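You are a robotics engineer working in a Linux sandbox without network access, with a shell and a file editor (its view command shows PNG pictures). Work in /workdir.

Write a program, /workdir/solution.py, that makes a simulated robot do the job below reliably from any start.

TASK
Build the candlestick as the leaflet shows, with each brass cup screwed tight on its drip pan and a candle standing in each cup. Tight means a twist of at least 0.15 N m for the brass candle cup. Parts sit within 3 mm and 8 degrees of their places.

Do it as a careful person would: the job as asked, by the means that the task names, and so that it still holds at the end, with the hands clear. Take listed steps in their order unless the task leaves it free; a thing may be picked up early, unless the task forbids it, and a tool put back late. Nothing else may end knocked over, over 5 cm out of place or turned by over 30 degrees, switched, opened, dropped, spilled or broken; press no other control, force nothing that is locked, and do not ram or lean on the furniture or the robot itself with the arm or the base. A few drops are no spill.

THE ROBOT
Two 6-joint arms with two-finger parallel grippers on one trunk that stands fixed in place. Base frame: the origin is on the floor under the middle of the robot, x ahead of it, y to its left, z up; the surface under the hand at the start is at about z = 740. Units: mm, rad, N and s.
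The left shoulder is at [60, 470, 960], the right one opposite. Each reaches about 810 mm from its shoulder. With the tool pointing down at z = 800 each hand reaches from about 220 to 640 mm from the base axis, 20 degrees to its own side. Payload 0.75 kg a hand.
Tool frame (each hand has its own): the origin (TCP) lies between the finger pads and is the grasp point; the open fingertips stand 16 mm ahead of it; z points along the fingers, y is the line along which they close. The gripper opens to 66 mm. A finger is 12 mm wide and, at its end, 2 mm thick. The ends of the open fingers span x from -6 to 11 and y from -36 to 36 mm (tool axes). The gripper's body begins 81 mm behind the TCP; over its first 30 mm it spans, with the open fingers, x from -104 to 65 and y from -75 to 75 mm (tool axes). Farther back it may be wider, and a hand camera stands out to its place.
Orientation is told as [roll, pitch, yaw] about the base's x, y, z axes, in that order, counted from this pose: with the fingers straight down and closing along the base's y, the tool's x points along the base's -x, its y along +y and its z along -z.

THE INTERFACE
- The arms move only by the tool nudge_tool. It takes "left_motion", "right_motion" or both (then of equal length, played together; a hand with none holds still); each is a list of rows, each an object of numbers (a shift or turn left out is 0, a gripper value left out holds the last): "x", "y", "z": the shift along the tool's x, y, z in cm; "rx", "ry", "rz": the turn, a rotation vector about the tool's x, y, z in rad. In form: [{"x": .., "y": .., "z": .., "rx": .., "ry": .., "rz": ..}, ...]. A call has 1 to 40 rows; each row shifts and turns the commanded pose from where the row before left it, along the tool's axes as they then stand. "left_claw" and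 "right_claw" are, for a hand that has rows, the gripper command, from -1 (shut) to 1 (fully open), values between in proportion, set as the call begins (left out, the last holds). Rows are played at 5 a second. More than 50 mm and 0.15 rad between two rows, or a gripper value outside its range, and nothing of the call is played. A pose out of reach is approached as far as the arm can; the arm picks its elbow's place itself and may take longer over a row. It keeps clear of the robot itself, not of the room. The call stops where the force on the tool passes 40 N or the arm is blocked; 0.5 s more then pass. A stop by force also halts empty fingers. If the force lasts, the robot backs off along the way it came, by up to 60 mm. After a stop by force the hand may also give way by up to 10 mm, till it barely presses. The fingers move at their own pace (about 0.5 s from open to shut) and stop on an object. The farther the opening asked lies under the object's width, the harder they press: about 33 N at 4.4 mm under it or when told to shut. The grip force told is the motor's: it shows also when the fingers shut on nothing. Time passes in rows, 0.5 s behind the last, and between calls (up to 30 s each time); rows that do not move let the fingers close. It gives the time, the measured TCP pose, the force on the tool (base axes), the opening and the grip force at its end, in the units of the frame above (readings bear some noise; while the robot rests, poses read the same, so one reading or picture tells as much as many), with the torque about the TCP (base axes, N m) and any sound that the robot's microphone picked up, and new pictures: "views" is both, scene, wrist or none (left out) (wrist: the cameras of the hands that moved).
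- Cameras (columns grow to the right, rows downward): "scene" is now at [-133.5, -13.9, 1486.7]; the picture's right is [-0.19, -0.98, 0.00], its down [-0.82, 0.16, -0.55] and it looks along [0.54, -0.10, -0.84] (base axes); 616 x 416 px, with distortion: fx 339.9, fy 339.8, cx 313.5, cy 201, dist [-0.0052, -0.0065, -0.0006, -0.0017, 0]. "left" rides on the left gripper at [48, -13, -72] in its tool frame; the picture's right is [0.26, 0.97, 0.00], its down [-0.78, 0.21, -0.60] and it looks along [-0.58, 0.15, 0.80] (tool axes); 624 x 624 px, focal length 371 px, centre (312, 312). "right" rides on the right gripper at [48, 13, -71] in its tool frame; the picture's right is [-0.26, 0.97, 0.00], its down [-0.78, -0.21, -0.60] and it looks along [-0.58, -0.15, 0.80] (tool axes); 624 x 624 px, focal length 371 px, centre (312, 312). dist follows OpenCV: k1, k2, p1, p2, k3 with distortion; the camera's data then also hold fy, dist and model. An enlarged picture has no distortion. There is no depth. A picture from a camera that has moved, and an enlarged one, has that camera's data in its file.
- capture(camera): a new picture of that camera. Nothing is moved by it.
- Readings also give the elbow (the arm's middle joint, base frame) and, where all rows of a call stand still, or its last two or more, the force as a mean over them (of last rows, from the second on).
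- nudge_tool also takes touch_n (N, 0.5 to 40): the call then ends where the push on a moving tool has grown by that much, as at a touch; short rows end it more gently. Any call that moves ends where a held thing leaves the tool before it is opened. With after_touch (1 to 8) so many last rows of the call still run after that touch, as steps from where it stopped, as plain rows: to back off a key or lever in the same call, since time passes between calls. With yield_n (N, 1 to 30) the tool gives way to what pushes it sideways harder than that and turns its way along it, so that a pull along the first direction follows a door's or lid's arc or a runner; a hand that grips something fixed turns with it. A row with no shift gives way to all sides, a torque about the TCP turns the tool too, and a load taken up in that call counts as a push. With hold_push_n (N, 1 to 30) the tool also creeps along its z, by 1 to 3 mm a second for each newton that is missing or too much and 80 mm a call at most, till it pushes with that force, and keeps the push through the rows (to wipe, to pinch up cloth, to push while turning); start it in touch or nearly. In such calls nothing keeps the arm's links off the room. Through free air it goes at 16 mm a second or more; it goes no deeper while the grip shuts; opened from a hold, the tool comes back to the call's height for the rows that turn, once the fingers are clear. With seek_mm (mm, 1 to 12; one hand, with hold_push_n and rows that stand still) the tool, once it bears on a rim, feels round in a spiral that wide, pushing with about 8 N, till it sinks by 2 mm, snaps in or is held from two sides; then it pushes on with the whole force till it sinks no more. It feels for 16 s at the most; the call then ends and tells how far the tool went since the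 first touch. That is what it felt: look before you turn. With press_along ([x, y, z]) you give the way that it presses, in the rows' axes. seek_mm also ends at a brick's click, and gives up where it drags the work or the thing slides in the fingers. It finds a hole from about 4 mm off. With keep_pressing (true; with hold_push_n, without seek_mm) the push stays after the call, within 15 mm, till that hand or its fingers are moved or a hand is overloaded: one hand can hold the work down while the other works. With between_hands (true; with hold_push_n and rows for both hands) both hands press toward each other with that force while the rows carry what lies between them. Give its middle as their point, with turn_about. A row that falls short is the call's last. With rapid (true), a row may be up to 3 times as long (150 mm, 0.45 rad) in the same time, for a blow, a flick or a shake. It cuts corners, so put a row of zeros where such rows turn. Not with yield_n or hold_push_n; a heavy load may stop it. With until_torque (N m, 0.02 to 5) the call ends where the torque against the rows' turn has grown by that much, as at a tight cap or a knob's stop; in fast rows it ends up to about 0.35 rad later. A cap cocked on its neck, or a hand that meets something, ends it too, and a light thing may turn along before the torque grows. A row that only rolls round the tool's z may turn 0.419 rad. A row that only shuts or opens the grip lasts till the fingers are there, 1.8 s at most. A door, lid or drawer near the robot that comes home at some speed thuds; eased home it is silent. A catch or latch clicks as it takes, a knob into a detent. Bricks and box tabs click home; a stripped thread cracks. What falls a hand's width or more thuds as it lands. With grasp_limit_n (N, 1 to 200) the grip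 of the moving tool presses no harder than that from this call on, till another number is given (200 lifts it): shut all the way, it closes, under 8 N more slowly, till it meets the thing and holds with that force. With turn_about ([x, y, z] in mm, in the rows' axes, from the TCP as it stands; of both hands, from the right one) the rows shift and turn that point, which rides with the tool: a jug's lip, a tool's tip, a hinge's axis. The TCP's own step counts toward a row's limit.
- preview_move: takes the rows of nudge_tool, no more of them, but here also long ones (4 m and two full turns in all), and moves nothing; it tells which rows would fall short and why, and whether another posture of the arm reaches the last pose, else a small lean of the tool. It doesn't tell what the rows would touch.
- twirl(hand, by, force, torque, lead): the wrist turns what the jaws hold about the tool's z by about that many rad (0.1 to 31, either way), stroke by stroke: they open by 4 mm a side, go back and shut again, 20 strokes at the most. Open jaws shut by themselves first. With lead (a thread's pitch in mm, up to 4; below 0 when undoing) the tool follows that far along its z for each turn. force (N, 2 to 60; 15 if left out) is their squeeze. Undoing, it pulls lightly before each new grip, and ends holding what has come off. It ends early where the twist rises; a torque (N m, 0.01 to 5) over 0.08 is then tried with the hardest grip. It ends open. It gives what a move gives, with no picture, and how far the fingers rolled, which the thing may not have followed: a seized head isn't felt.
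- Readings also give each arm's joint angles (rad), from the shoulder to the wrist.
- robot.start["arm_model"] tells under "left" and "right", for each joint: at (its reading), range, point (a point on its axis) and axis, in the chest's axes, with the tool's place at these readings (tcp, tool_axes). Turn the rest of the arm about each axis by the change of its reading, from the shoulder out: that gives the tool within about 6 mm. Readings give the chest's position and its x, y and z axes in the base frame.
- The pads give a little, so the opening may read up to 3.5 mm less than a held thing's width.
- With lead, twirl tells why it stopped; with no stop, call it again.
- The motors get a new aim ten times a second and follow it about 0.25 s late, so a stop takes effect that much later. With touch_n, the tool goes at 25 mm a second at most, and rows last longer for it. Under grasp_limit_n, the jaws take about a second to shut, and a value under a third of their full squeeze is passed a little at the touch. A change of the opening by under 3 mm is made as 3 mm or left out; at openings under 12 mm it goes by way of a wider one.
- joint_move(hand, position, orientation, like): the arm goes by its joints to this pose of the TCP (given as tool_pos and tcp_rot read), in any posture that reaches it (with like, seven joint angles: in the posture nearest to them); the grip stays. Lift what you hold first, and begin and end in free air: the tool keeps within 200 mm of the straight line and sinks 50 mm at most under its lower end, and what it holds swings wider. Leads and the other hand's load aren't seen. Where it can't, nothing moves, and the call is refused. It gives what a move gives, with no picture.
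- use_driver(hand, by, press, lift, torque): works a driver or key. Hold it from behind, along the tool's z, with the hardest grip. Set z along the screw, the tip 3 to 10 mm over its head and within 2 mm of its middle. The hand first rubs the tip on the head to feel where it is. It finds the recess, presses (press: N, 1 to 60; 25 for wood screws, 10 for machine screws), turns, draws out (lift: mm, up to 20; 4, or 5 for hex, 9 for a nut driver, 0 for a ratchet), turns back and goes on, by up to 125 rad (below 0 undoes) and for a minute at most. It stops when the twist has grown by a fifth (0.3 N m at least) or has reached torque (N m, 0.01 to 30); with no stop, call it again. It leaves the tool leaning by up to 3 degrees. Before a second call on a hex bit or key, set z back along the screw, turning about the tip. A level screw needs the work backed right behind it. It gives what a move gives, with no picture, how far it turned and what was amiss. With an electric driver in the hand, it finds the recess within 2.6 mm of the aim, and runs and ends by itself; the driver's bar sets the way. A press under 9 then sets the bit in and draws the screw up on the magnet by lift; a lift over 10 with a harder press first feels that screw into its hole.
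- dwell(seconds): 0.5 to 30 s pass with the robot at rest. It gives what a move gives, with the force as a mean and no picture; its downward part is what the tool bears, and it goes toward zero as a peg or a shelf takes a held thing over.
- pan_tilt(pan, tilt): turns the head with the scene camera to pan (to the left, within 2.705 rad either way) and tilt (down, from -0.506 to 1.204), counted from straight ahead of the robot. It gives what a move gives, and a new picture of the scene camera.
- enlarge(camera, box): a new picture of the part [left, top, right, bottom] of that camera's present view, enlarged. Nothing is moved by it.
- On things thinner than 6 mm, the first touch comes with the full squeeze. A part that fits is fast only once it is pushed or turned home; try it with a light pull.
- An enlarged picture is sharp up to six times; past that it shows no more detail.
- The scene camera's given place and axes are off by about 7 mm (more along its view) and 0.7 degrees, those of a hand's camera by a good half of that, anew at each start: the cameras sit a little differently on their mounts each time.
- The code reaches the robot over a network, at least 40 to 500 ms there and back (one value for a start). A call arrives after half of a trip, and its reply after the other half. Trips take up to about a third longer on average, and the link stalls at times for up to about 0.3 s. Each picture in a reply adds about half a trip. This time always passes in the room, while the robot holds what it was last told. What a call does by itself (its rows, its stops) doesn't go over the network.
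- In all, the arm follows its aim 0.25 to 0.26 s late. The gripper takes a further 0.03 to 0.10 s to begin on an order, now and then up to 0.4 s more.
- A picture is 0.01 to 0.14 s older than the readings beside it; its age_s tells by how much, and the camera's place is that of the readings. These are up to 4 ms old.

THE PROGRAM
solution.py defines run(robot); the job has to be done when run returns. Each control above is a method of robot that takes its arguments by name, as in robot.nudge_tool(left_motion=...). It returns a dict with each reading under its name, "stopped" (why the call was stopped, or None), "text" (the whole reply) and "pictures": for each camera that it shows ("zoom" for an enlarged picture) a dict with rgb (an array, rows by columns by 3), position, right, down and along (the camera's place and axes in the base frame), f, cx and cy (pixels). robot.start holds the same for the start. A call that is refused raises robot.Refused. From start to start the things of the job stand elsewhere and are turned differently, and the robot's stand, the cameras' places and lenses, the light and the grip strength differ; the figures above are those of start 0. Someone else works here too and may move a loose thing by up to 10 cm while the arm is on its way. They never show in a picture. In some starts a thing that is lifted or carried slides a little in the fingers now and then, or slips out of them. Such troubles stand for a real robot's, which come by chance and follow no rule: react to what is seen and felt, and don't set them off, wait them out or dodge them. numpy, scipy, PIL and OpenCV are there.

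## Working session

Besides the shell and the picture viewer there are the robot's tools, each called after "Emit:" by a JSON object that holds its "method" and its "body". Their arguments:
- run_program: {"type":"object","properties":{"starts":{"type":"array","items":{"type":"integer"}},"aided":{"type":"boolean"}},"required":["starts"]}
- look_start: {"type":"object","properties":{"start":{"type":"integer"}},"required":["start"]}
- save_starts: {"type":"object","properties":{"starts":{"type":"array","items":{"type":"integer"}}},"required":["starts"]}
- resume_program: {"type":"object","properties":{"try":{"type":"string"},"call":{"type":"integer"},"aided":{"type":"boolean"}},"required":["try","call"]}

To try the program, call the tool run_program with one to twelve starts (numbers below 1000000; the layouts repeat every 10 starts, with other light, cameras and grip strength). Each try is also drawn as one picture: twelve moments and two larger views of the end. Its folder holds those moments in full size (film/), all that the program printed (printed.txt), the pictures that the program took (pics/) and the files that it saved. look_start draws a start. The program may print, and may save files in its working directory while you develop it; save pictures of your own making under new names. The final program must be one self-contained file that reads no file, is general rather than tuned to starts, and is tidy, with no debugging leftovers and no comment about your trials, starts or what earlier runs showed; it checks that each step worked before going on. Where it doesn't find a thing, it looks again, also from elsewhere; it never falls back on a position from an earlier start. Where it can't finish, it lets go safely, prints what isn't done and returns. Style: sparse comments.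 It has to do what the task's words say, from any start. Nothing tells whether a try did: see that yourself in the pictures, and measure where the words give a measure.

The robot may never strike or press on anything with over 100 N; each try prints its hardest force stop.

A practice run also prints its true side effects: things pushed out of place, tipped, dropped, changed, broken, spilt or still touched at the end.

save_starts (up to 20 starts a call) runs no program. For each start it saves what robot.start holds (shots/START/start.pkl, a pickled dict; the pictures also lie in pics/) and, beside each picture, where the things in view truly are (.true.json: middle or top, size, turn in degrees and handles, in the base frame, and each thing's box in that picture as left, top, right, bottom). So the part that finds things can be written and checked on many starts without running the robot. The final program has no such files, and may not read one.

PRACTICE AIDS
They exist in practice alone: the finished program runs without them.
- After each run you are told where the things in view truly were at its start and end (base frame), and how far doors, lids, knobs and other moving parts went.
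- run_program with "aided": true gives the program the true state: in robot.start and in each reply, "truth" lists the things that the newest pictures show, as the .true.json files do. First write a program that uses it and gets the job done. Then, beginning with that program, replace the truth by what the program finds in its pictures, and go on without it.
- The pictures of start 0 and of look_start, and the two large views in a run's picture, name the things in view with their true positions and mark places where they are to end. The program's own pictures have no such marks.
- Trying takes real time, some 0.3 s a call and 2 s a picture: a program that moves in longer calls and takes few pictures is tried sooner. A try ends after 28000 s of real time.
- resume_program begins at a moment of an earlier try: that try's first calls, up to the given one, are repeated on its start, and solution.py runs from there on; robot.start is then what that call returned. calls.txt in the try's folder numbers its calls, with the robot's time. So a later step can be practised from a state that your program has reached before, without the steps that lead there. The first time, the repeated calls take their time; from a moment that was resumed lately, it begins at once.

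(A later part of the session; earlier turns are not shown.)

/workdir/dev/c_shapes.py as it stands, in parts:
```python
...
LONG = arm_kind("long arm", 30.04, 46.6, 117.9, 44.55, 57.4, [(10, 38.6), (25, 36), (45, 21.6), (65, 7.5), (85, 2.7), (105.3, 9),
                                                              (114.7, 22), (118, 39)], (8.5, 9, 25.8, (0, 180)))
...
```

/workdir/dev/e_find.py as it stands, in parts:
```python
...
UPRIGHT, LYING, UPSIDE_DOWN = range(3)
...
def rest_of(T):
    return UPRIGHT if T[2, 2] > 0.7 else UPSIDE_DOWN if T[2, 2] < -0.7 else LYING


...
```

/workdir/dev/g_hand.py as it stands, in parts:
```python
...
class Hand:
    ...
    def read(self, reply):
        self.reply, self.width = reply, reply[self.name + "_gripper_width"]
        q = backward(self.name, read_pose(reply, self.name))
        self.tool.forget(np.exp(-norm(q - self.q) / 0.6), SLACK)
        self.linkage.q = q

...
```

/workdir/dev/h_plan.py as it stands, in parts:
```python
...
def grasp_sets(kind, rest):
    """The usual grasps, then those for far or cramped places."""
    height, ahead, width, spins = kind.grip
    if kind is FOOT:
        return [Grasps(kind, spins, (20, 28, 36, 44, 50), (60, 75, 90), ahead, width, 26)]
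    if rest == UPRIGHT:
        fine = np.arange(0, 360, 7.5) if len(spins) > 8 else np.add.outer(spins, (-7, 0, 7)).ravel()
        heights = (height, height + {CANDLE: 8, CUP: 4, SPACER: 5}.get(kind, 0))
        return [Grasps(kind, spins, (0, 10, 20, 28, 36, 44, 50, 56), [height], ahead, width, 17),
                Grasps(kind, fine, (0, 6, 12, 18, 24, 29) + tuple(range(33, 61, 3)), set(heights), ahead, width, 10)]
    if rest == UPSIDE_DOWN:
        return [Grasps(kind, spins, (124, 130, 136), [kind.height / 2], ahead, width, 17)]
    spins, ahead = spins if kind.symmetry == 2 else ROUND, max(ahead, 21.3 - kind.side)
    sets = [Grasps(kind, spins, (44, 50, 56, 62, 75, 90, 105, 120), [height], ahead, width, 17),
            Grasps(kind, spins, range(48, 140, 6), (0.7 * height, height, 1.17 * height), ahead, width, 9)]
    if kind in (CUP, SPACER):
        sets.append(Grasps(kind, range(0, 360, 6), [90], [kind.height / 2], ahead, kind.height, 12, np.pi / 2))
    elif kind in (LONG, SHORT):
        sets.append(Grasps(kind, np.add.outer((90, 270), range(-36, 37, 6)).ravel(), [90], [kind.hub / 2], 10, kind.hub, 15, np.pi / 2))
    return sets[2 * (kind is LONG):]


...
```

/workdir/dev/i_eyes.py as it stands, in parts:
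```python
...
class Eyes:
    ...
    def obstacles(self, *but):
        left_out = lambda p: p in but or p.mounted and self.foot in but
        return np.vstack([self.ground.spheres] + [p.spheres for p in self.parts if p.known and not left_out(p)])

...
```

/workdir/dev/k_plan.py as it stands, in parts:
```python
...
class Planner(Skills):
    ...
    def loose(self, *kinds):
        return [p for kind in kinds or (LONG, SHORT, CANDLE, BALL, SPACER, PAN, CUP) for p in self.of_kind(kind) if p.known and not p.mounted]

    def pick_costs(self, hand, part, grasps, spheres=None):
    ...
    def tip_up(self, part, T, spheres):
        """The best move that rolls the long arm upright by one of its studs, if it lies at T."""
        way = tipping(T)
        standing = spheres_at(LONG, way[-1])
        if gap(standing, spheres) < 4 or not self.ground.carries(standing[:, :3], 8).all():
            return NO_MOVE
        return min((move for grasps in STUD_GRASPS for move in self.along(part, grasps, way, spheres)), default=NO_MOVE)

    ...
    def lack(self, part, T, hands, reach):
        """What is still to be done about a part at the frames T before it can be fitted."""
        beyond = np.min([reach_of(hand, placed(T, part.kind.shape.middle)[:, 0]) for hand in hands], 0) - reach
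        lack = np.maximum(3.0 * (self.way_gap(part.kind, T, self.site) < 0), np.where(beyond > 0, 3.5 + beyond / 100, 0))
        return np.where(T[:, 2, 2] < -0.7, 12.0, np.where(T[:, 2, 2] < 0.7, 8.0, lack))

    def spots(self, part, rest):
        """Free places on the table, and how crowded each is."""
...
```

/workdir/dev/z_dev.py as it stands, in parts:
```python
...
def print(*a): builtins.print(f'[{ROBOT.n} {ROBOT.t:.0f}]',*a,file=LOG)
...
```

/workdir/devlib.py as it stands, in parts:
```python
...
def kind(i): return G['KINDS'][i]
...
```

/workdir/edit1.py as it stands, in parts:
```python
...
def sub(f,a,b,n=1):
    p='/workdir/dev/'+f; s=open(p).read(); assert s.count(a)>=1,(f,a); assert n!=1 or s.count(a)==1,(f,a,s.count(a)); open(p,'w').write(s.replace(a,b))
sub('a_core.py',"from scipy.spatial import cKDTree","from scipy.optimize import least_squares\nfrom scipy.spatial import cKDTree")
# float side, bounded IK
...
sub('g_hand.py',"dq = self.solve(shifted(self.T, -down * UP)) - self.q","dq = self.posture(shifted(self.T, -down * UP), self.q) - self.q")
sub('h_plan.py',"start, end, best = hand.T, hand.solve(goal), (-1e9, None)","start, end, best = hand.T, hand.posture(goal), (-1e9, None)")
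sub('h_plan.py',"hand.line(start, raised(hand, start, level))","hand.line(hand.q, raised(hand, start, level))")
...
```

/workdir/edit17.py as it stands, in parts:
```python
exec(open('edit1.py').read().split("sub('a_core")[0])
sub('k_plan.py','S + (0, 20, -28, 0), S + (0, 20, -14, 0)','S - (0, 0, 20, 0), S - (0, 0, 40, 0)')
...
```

View /workdir/m.png

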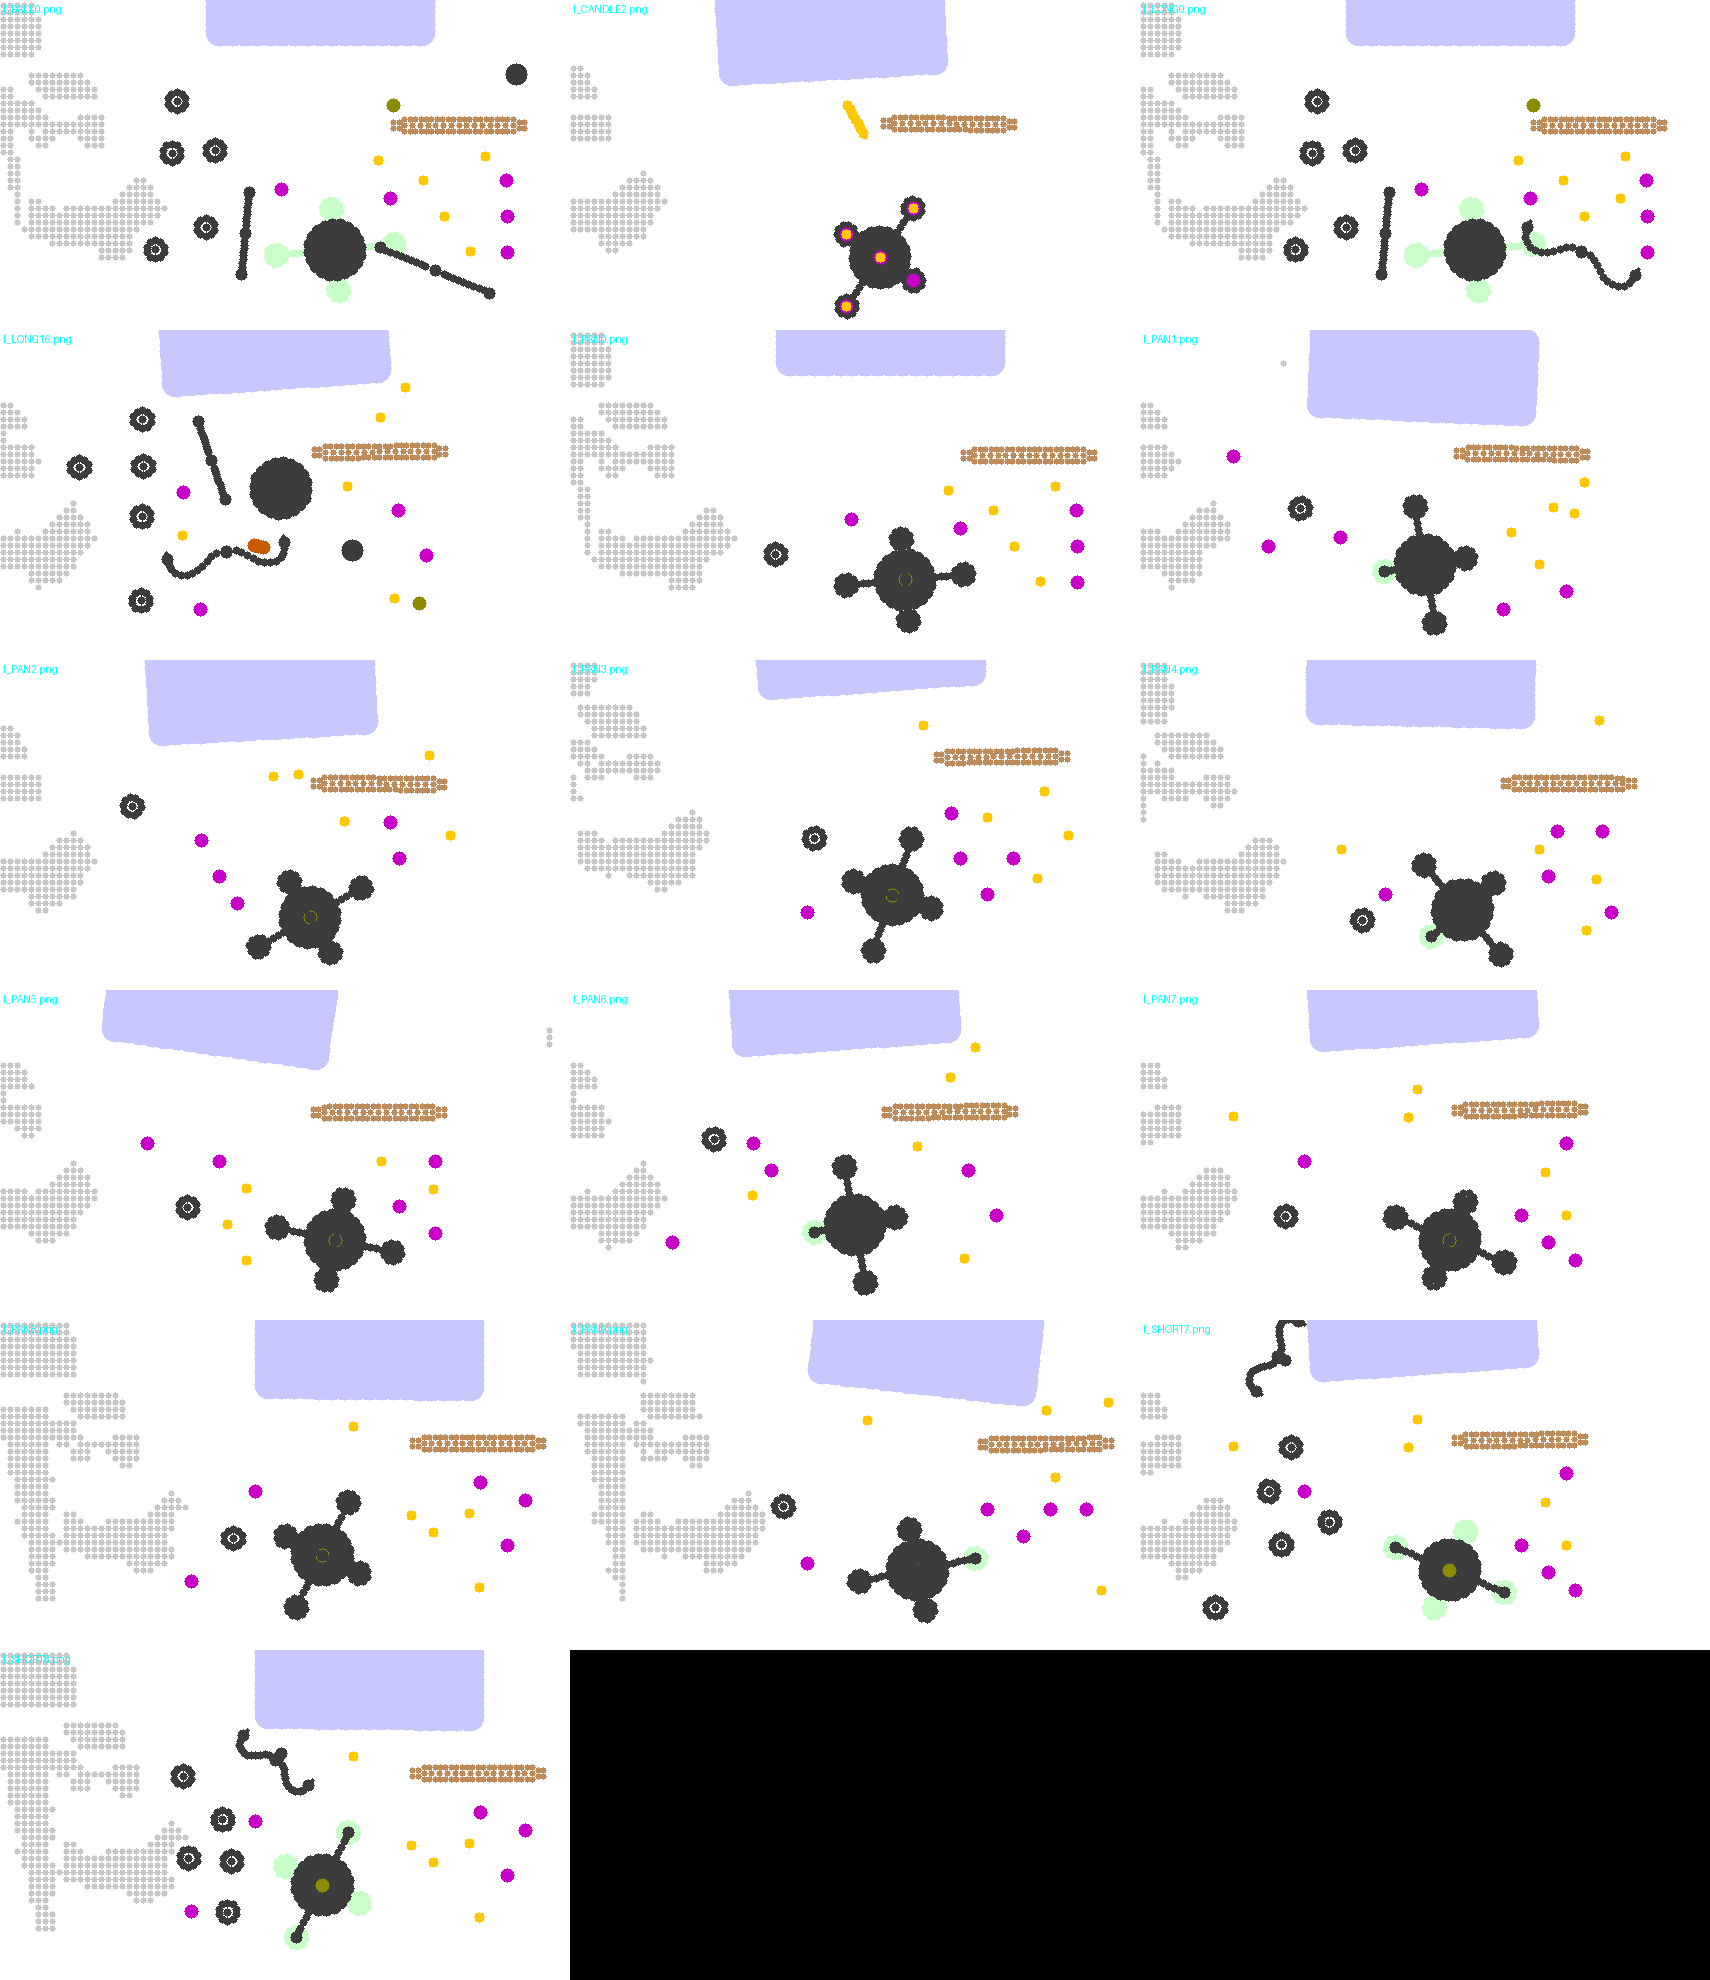

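```bash
cd /workdir && rm f_*.png; cat > edit18.py <<'EOF'
exec(open('edit1.py').read().split("sub('a_core")[0])
sub('h_plan.py','(124, 130, 136), [kind.height / 2]','(124, 130, 136), [min(kind.height / 2, kind.height - 8.4)]')
EOF
python3 edit18.py; export OMP_NUM_THREADS=1 OPENBLAS_NUM_THREADS=1
cat > t56.py <<'EOF'
import sys
src=open('mock2.py').read()
exec(src)
p=job.fell; job.unrest=0
for gi,g in enumerate(grasp_sets(p.kind,rest_of(p.T))):
    print('set',gi,[ (h.name,np.isfinite(job.pick_costs(h,p,g)).sum(), np.isfinite(job.pick_costs(h,p,g,job.obstacles(*job.loose()))).sum()) for h in job.hands])
T,c=job.spots(p,LYING); print('spots',len(T))
if p.kind is LONG:
    sp=job.obstacles(p); ok=[bool(job.tip_up(p,t,sp)) for t in T[::max(1,len(T)//100)]]; print('tip ok',sum(ok),len(ok))
    print('now',job.lack(p,p.T[None],job.hands,540),job.tip_up(p,p.T,sp).cost,job.tip_up(p,p.T,job.obstacles(*job.loose())).cost)
EOF
(python3 mock2.py PAN 0 1 2 3 4 5 6 7 8 9 > a.txt 2>&1 &  (python3 t56.py LONG 0; python3 t56.py LONG 16; python3 t56.py BALL 0; python3 t56.py SHORT 8) > b.txt 2>&1; wait); cat a.txt b.txt | cut -c1-150
```

```text
PAN 0 OK [381. 209. 108.] cpu 4 l:pan(0>0)* l:pan(44>44)* l:pan(20>20)* l:pan(10>10)* l:pan~(44>57) l:pan(10>10)*
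PAN 1 OK [473. 299.  21.] cpu 4 l:pan(0>0)* l:pan(0>0)* l:pan(10>10)* l:pan(10>10)* l:pan~(44>57) l:pan(0>0)*
PAN 2 OK [537. 356. 120.] cpu 4 l:pan(20>20)* l:pan(0>0)* l:pan(0>0)* l:pan(0>0)* l:pan~(44>57) l:pan(0>0)*
PAN 3 OK [473. 131.  95.] cpu 4 l:pan(28>28)* l:pan(0>0)* l:pan(20>20)* l:pan(10>10)* l:pan~(44>57) l:pan(10>10)*
PAN 4 OK [ 309.  174. -155.] cpu 4 l:pan(10>10)* l:pan(0>0)* l:pan(20>20)* l:pan(0>0)* l:pan~(50>51) l:pan(0>0)*
PAN 5 OK [395. 244. -36.] cpu 5 l:pan(28>28)* l:pan(0>0)* l:pan(20>20)* l:pan(0>0)* l:pan~(44>57) l:pan(10>10)*
PAN 6 OK [531. 332. 138.] cpu 3 l:pan(0>0)* l:pan(0>0)* l:pan(10>10)* l:pan(10>10)* l:pan~(44>57) l:pan(0>0)*
PAN 7 OK [377. 328.  -0.] cpu 4 l:pan(10>10)* l:pan(0>0)* l:pan(10>10)* l:pan(10>10)* l:pan~(44>57) l:pan(0>0)*
PAN 8 OK [393. 153.  36.] cpu 5 l:pan(36>36)* l:pan(0>0)* l:pan(20>20)* l:pan(36>36)* l:pan~(50>51) l:pan(10>10)*
PAN 9 OK [457. 193. 115.] cpu 3 l:pan(0>0)* l:pan(20>20)* l:pan(10>10)* l:pan(28>28)* l:pan~(44>57) r:pan(36>36)*
LONG 0 FAIL no way is found to go on [ 318. -259. -114.] cpu 3 r:can(0>0)
set 0 [('left', np.int64(0), np.int64(0)), ('right', np.int64(11), np.int64(11))]
spots 258
tip ok 1 129
now [8.] inf inf
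LONG 16 FAIL no way is found to go on [377. 166. -81.] cpu 4 l:cup~(34>56) r:cup~(40>50) r:cup~(0>0) l:cup~(46>44) r:cup~(46>44)
set 0 [('left', np.int64(22), np.int64(26)), ('right', np.int64(0), np.int64(0))]
spots 68
tip ok 0 68
Traceback (most recent call last):
  File "/workdir/t56.py", line 10, in <module>
    print('now',job.lack(p,p.T[None],job.hands,540),job.tip_up(p,p.T,sp).cost,job.tip_up(p,p.T,job.obstacles(*job.loose())).cost)
                ~~~~~~~~^^^^^^^^^^^^^^^^^^^^^^^^^^^
  File "/workdir/dev/k_plan.py", line 189, in lack
    lack = np.maximum(3.0 * (self.way_gap(part.kind, T, self.site) < 0), np.where(beyond > 0, 3.5 + beyond / 100, 0))
                             ~~~~~~~~~~~~^^^^^^^^^^^^^^^^^^^^^^^^^
  File "/workdir/dev/k_plan.py", line 67, in way_gap
    built = self.planned_spheres(site, kind)
  File "/workdir/dev/k_plan.py", line 54, in planned_spheres
    return np.vstack([spheres_at(slot.kind, slot.planned(site)) for slot in self.slots[:last]])
                      ~~~~~~~~~~^^^^^^^^^^^^^^^^^^^^^^^^^^^^^^^
  File "/workdir/dev/e_find.py", line 138, in spheres_at
    return np.c_[apply(T, kind.spheres[:, :3]), kind.spheres[:, 3]]
                 ~~~~~^^^^^^^^^^^^^^^^^^^^^^^^
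  File "/workdir/dev/a_core.py", line 56, in apply
    return np.asarray(X, float) @ T[:3, :3].T + T[:3, 3]
                                  ~^^^^^^^^
TypeError: 'NoneType' object is not subscriptable
BALL 0 FAIL no free way for the right hand [ 680. -413. -252.] cpu 3 
set 0 [('left', np.int64(0), np.int64(0)), ('right', np.int64(10), np.int64(10))]
set 1 [('left', np.int64(0), np.int64(0)), ('right', np.int64(36), np.int64(36))]
spots 1064
SHORT 8 FAIL no way is found to go on [ 607.   69. -128.] cpu 4 
set 0 [('left', np.int64(0), np.int64(0)), ('right', np.int64(0), np.int64(0))]
set 1 [('left', np.int64(3), np.int64(3)), ('right', np.int64(0), np.int64(0))]
set 2 [('left', np.int64(0), np.int64(0)), ('right', np.int64(0), np.int64(0))]
spots 267
```

```bash
cd /workdir && ls && ls dev && wc -l dev/*.py && cat build.py && cat x_inject.py 2>/dev/null | head -80; ls dev/x_inject.py
```

```text
D.pkl
G.pkl
G2.pkl
G3.pkl
__pycache__
a.png
a.txt
b.png
b.txt
build.py
by.py
cf.py
ck.py
cs.pkl
cs.py
d8.py
det
dev
dev_bak1
dev_bak2
dev_bak3
dev_bak4
dev_bak5
dev_bak6
dev_bak7
dev_bak8
dev_bak9
devlib.py
e1.py
e2.py
edit1.py
edit10.py
edit11.py
edit12.py
edit13.py
edit14.py
edit15.py
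edit16.py
edit17.py
edit18.py
edit2.py
edit3.py
edit4.py
edit5.py
edit6.py
edit7.py
edit8.py
edit9.py
eg.py
f_BALL0.png
f_LONG0.png
f_LONG16.png
f_SHORT8.png
fc.py
fd.py
fp.py
fy.py
gm.py
gm2.py
gv.py
gv2.py
k1.py
k2.py
lag.py
lf.py
lf2.py
lg.sh
load.py
m.png
m0.png
m1.png
m2.png
mk.sh
mock.py
mock2.py
mock_a.png
mock_a.txt
mock_b.png
mock_b.txt
mont.py
ms.py
mv.py
pa.txt
pb.txt
pf.pkl
pf.py
pics
pm.pkl
pm.py
pt.py
pt2.py
rack.py
reh.py
rp.py
rp2.py
rp3.py
rp4.py
rp5.py
runs
scr.py
shots
show.py
solution.py
sp.pkl
sp.py
sp2.py
sq.py
st.py
st2.py
start0
stp.py
sub.py
t.py
t1.py
t2.py
t3.py
t4.py
t5.py
t55.py
t56.py
t6.py
t7.py
t8.py
t9.py
ta.py
ta2.py
ta3.py
ta4.py
td.py
tm.py
tm2.py
tm3.py
tp.py
why.py
why2.py
x1.py
x10.py
x11.py
x12.py
x13.py
x14.py
x15.py
x16.py
x17.py
x18.py
x2.py
x3.py
x4.py
x5.py
x6.py
x7.py
x8.py
x9.py
x_inject.py
x_jm.py
x_play.py
x_pv.py
yw.py
a_core.py
b_arm.py
base0.py
c_old.py
c_shapes.py
d_edges.py
dbg.py
e_find.py
f_belief.py
g_hand.py
h_plan.py
i_eyes.py
j_skills.py
k_plan.py
l_job.py
z_dev.py
    94 dev/a_core.py
    72 dev/b_arm.py
    52 dev/base0.py
    54 dev/c_old.py
   137 dev/c_shapes.py
   243 dev/d_edges.py
    13 dev/dbg.py
   238 dev/e_find.py
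   154 dev/f_belief.py
   201 dev/g_hand.py
   215 dev/h_plan.py
   245 dev/i_eyes.py
   457 dev/j_skills.py
   359 dev/k_plan.py
   257 dev/l_job.py
   132 dev/z_dev.py
  2923 total
import glob,sys
opts=dict(RESUME=None,STEPS=99,VERBOSE=0,KEEP=1,TRUTH=1); extra=''
for a in sys.argv[1:]:
    if '=' in a: k,v=a.split('=',1); opts[k]=eval(v) if k!='RESUME' else (v.split(':')[0],int(v.split(':')[1]))
    elif a!='final': extra+=open(a).read()
s=''.join(open(f).read()+'\n' for f in sorted(glob.glob('/workdir/dev/[a-y]_*.py')) if 'c_old' not in f).rstrip('\n')+'\n'
if 'final' not in sys.argv: s+=''.join(f'{k}={v!r}\n' for k,v in opts.items())+open('/workdir/dev/z_dev.py').read()+extra
compile(s,'solution.py','exec'); open('/workdir/solution.py','w').write(s); print(len(s.split('\n')),'lines')
# practice only: drop the first candle on purpose, to exercise the recovery
MODE=int(abs(hash(os.getcwd()))%2) if not os.getcwd()[-1].isdigit() else int(os.getcwd()[-1])%2
DONE=[]
def drop(h):
    DONE.append(1); print('INJECT',MODE,h.held.middle); o=h.opening
    h.play([{"z":0.0}]*4,40); h.play([{"z":0.0}]*3,0)
    raise Trouble('the hand was stopped: dropped on purpose')
_fit=Skills.fit_on
def fit_on(job,h,slot,spin):
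    if slot.kind is CANDLE and not DONE:
        if MODE:
            load=spheres_at(CANDLE,h.held.local); goal=slot.T@frame(UP*(slot.entry+22),spin)@inv(h.held.local)
            path=route(h,goal,h.width,job.obstacles(h.held),load); X=h.pose(path)[:,:3,3]
            d=np.linalg.norm((X-X[0])[:,:2],axis=1); h.follow(path[:int(np.argmax(d>0.3*d[-1]))+1],0.8)
        drop(h)
    return _fit(job,h,slot,spin)
Skills.fit_on=fit_onls: cannot access 'dev/x_inject.py': No such file or directory
```

```bash
cd /workdir && cat dev/l_job.py
```

```text
# ---------------------------------------------------------------- the job

class Job(Planner):
    def __init__(self, robot):
        super().__init__(robot)
        self.inspected, self.dragged, self.squarings, self.square = set(), 0, 0, False

    def begin(self):
        for hand in self.hands:
            lifted = hand.line(hand.q, raised(hand, hand.T, 1050))
            hand.follow(np.vstack([lifted, hand.solve(self.parking(hand))]))
            self.parked.add(hand.name)
        self.map_table()
        for hand in self.hands:
            self.calibrate(hand)

    def calibrate(self, hand):
        side, checks = np.sign(SHOULDER[hand.name][1]), 0
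        for x, y, turn, lean in ((400, 130, 0.0, 0.0), (420, 280, 1.3, -0.35), (400, 200, -1.5, -0.4)):
            X = np.array([x, side * y, 985.0])
            goal = frame(X, rot_z(heading(X - SHOULDER[hand.name]) + side * turn) @ rot_y(lean) @ DOWNWARD)
            self.travel(hand, raised(hand, goal, 985), 44, look=True)
            checks += self.check_fingers(hand, self.picture(hand))
            self.look(hand)
        if not checks:
            raise Trouble("the %s camera does not see its fingers" % hand.name)

    # -- finding what is lost

    def survey(self):
        """Checks the loose parts with the scene camera, and looks for the lost ones."""
        for hand in self.hands:
            self.park(hand)
        view, before, armed = self.overview(), self.foot.T, bool(self.slots[2].part)
        colours = Colours(view)
        if armed:
            self.find_candlestick(view, colours)
        for part in self.loose() + [self.foot] * (self.foot.known and not armed):
            fit = self.measure(view, self.scene, part, least=0.4)
            part.known = fit.points < 25 or fit.share > 0.25
        self.adopt(view, self.scene, True, colours=colours)
        if not armed:
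            self.keep_turn(before)
        for slot in self.slots[-5:]:
            if slot.done and self.foot.known:
                slot.done = self.measure(view, self.scene, slot.part, least=0.4).share > 0.25 or slot in self.inspected
        self.doubtful = False

    def peer(self, X, turn=0.0, hand=None):
        """Brings a hand's camera over the point; gives that hand."""
        hand = hand or min(self.hands, key=lambda h: reach_of(h, X))
        az = heading(X - SHOULDER[hand.name]) + turn
        above = frame(X * (1, 1, 0) - 80 * flat(az) + UP * TABLE, rot_z(az) @ DOWNWARD)
        self.travel(hand, raised(hand, above, 1010 if self.slots[-5].part else 960), 66, look=True)
        return hand

    def search(self):
        last = [p.middle for p in self.lost() if p.T[2, 3] > 0]
        self.survey()
        places = [(X, turn) for turn in (0, 1.2) for X in last] + [(self.foot.middle, turn) for turn in (-1.2, 1.2) if self.foot.known]
        places += [(X, 0) for X in grid((620, 460, 300), (-330, -110, 110, 330), [TABLE])]
        for wary in (True, False):
            for X, turn in places:
                if self.lost():
                    hand = self.peer(X, turn)
                    self.look(hand)
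                    self.adopt(self.view, hand.camera, True, np.clip([X[:2] - 220, X[:2] + 220], *BENCH), wary=wary)
        if self.lost():
            self.missed.clear()
            self.unrest += 5
            raise Trouble("the %s is not found" % self.lost()[0].kind.name)
        if self.site is None:
            for hand in self.hands:
                self.park(hand)
            self.map_table()

    # -- working through the leaflet

    def foot_stands(self, hand):
        """Sees from above that the post is still where it was, before the hand comes down beside it."""
        expected = self.foot.middle
        if not self.look_for(self.peer(expected, hand=hand), self.foot):
            self.lose(self.foot, "is not where it was")
        return norm(self.foot.middle - expected) < 8

    def drag(self, hand, way):
        path = [hand.q]
        for T in way[1:]:
            path.extend(hand.line(path[-1], T @ inv(hand.held.local)))
        hand.follow(path, 0.3, free=False)

    def move_foot(self, hand, way):
        self.drag(hand, way)
        for _ in range(3):
            miss = (way[-1] - self.foot.T)[:3, 3] * (1, 1, 0)
            if norm(miss) > 4:
                hand.step(hand.posture(shifted(hand.T, miss), hand.q) - hand.q)
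        self.dragged, self.post_felt = self.dragged + 1, True
        self.leave(hand)

    def check_site(self):
        """Decides whether the foot stays where it stands; only a grip on its post tells well how it is turned."""
        foot_slot = self.slots[0]
        if self.slots[2].part:
            self.site = self.foot.T
        elif self.site is None or foot_slot.done and norm((self.foot.T - self.site)[:2, 3]) > 15:
            foot_slot.done = False
            self.choose_site()
        elif not self.post_felt and self.dragged < 6:
            foot_slot.done = False
        elif not foot_slot.done:
            self.keep_turn(self.site)
            able = all(self.screwers(self.foot.T).values())
            if able and (self.dragged > 2 or self.rehearse(self.foot.T, standing=True) < np.inf):
                self.site, foot_slot.done = self.foot.T, True
            elif norm((self.foot.T - self.site)[:2, 3]) < 10:
                self.choose_site()

    def inspect(self, slot):
        """Looks closely at a part that may not sit in its place, and finishes it or gives it up as loose."""
        part = slot.part
        self.inspected.add(slot)
        for turn in (0.0, 0.9, -0.9):
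            part.loosen(variances(0.5, 0.5, 2, 0.02, 0.02, 0))
            hand = self.peer(part.middle, turn)
            if self.look(hand, part):
                break
        else:
            self.check_candlestick()
            self.lose(slot.unmount(), "is not on the candlestick")
        if part.kind is CUP and rest_of(part.T) == UPRIGHT and norm(slot.offset(part)[:2]) < 9:
            hand = min(self.screwers(self.foot.T)[slot] or self.hands, key=lambda h: reach_of(h, part.middle))
            over = apply(part.T, UP * (CUP.height + 32))
            self.travel(hand, frame(over, rot_z(heading(over - SHOULDER[hand.name])) @ DOWNWARD), 40)
            self.tighten(hand, slot)
        elif slot.seated():
            slot.done = True
        else:
            slot.unmount()

    def carry_out(self, move):
        hand, part, slot = move.hand, move.part, move.slot
        if part is self.foot and not self.foot_stands(hand) or not self.pick(hand, part, move.grasp, move.dragging):
            self.unrest += 0.3
            return
        if part is self.foot:
            self.move_foot(hand, move.goal)
        elif move.dragging:
            self.drag(hand, tipping(rested(LONG, part.T)))
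            self.leave(hand)
        elif slot is None:
            self.set_down(hand, move.goal)
        else:
            try:
                (self.screw_on if part.kind is CUP else self.fit_on)(hand, slot, move.goal)
            finally:
                if not part.known and norm((part.T - slot.T)[:2, 3]) < 45:
                    slot.mount(part)
        self.unrest = 0.0

    def step(self):
        """Does the next piece of work; false when all is done."""
        for hand in self.hands:
            if self.unrest and hand.name not in self.parked:
                self.recover(hand)
        if self.lost() or self.doubtful:
            self.search()
        for slot in self.slots[1:]:
            if slot.part and not slot.done:
                self.inspect(slot)
        if all(slot.done for slot in self.slots):
            self.survey()
            return not all(slot.done for slot in self.slots)
        self.ground.refresh(self.scene.T, np.vstack([NOTHING] + [p.spheres for p in self.loose()]))
        if next(slot for slot in self.slots if not slot.done) is self.top_cup and self.squarings < 4:
            if not self.square or max(abs(self.slots[k].skew()) for k in (2, 4)) > 0.02:
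                self.squarings, self.square = self.squarings + 1, False
                self.square_arms()
                self.square, self.unrest = True, 0.0
                return True
        self.check_site()
        move = self.plan()
        if not move:
            self.site = self.site if self.slots[0].done else None
            self.doubtful = True
            for part in self.loose(next(slot.kind for slot in self.slots if not slot.done)):
                if part.vague:
                    part.known = False
                    self.missed += 2 * [(part.kind, part.T)]
            raise Trouble("no way is found to go on")
        self.carry_out(move)
        return True

    def resting_place(self, hand):
        """A place for the held part that the hand reaches well: where it came from, or near to there."""
        part, origin = hand.held, hand.origin
        places = self.spots(part, rest_of(origin))[0]
        if gap(spheres_at(part.kind, origin), self.obstacles(part)) > 0:
            places = np.concatenate([[origin], places])
        away = np.linalg.norm((places - origin)[:, :3, 3], axis=1)
        nearest = np.argsort(away)[:150]
        spins = turns(2, np.radians(ROUND[::2] if part.kind.symmetry != 2 else [0]))
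        places = (places[nearest, None] @ frames(np.zeros(3), spins)).reshape(-1, 4, 4)
        cost = rate(hand, places @ inv(part.local), hand.grasp, self.obstacles(part), 30 * UP, lenience=1)
        cost += np.repeat(away[nearest] / 50 + (self.unrest - 1) * self.random.random(len(nearest)), len(spins))
        return places[cost.argmin()] if np.isfinite(cost).any() else origin

    def recover(self, hand):
        """Frees a hand after a mishap; what it still holds goes back to the table."""
        if hand.held:
            hand.grip(0)
            self.feel_hold(hand)
        if hand.held and (hand.dragging or norm((hand.held.T - hand.origin)[:3, 3]) < 9):
            hand.ease()
            self.leave(hand)
        self.retreat(hand)
        if hand.held:
            self.set_down(hand, self.resting_place(hand))

    def work(self):
        troubles = 0
        for _ in range(130):
            try:
                if not self.step():
                    return
            except Trouble as trouble:
                print("Trying again: %s." % trouble)
                self.unrest, troubles = self.unrest + 1, troubles + 1
                if self.unrest > 9 or troubles > 20:
                    raise

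    def finish(self):
        """Sets down what is still held, takes the hands away and tells what is not done."""
        for hand in self.hands:
            for attempt in range(4 * (hand.name not in self.parked and self.ground is not None)):
                try:
                    if hand.held and attempt > 1:
                        hand.sink(np.zeros(3), hand.T[:3, 3] * (1, 1, 0) + UP * (TABLE + 18), 7)
                        self.let_go(hand)
                    self.recover(hand)
                    self.park(hand)
                    break
                except Exception as trouble:
                    print("While clearing the hands: %s." % trouble)
        missing = [slot.kind.name for slot in self.slots[1:] if not slot.done]
        print("Not done: %s." % ", ".join(missing) if missing else "The candlestick is built.")


def run(robot):
    job = Job(robot)
    try:
        job.begin()
        job.work()
    except Exception as trouble:
        print("Stopping: %s." % trouble)
    job.finish()
```

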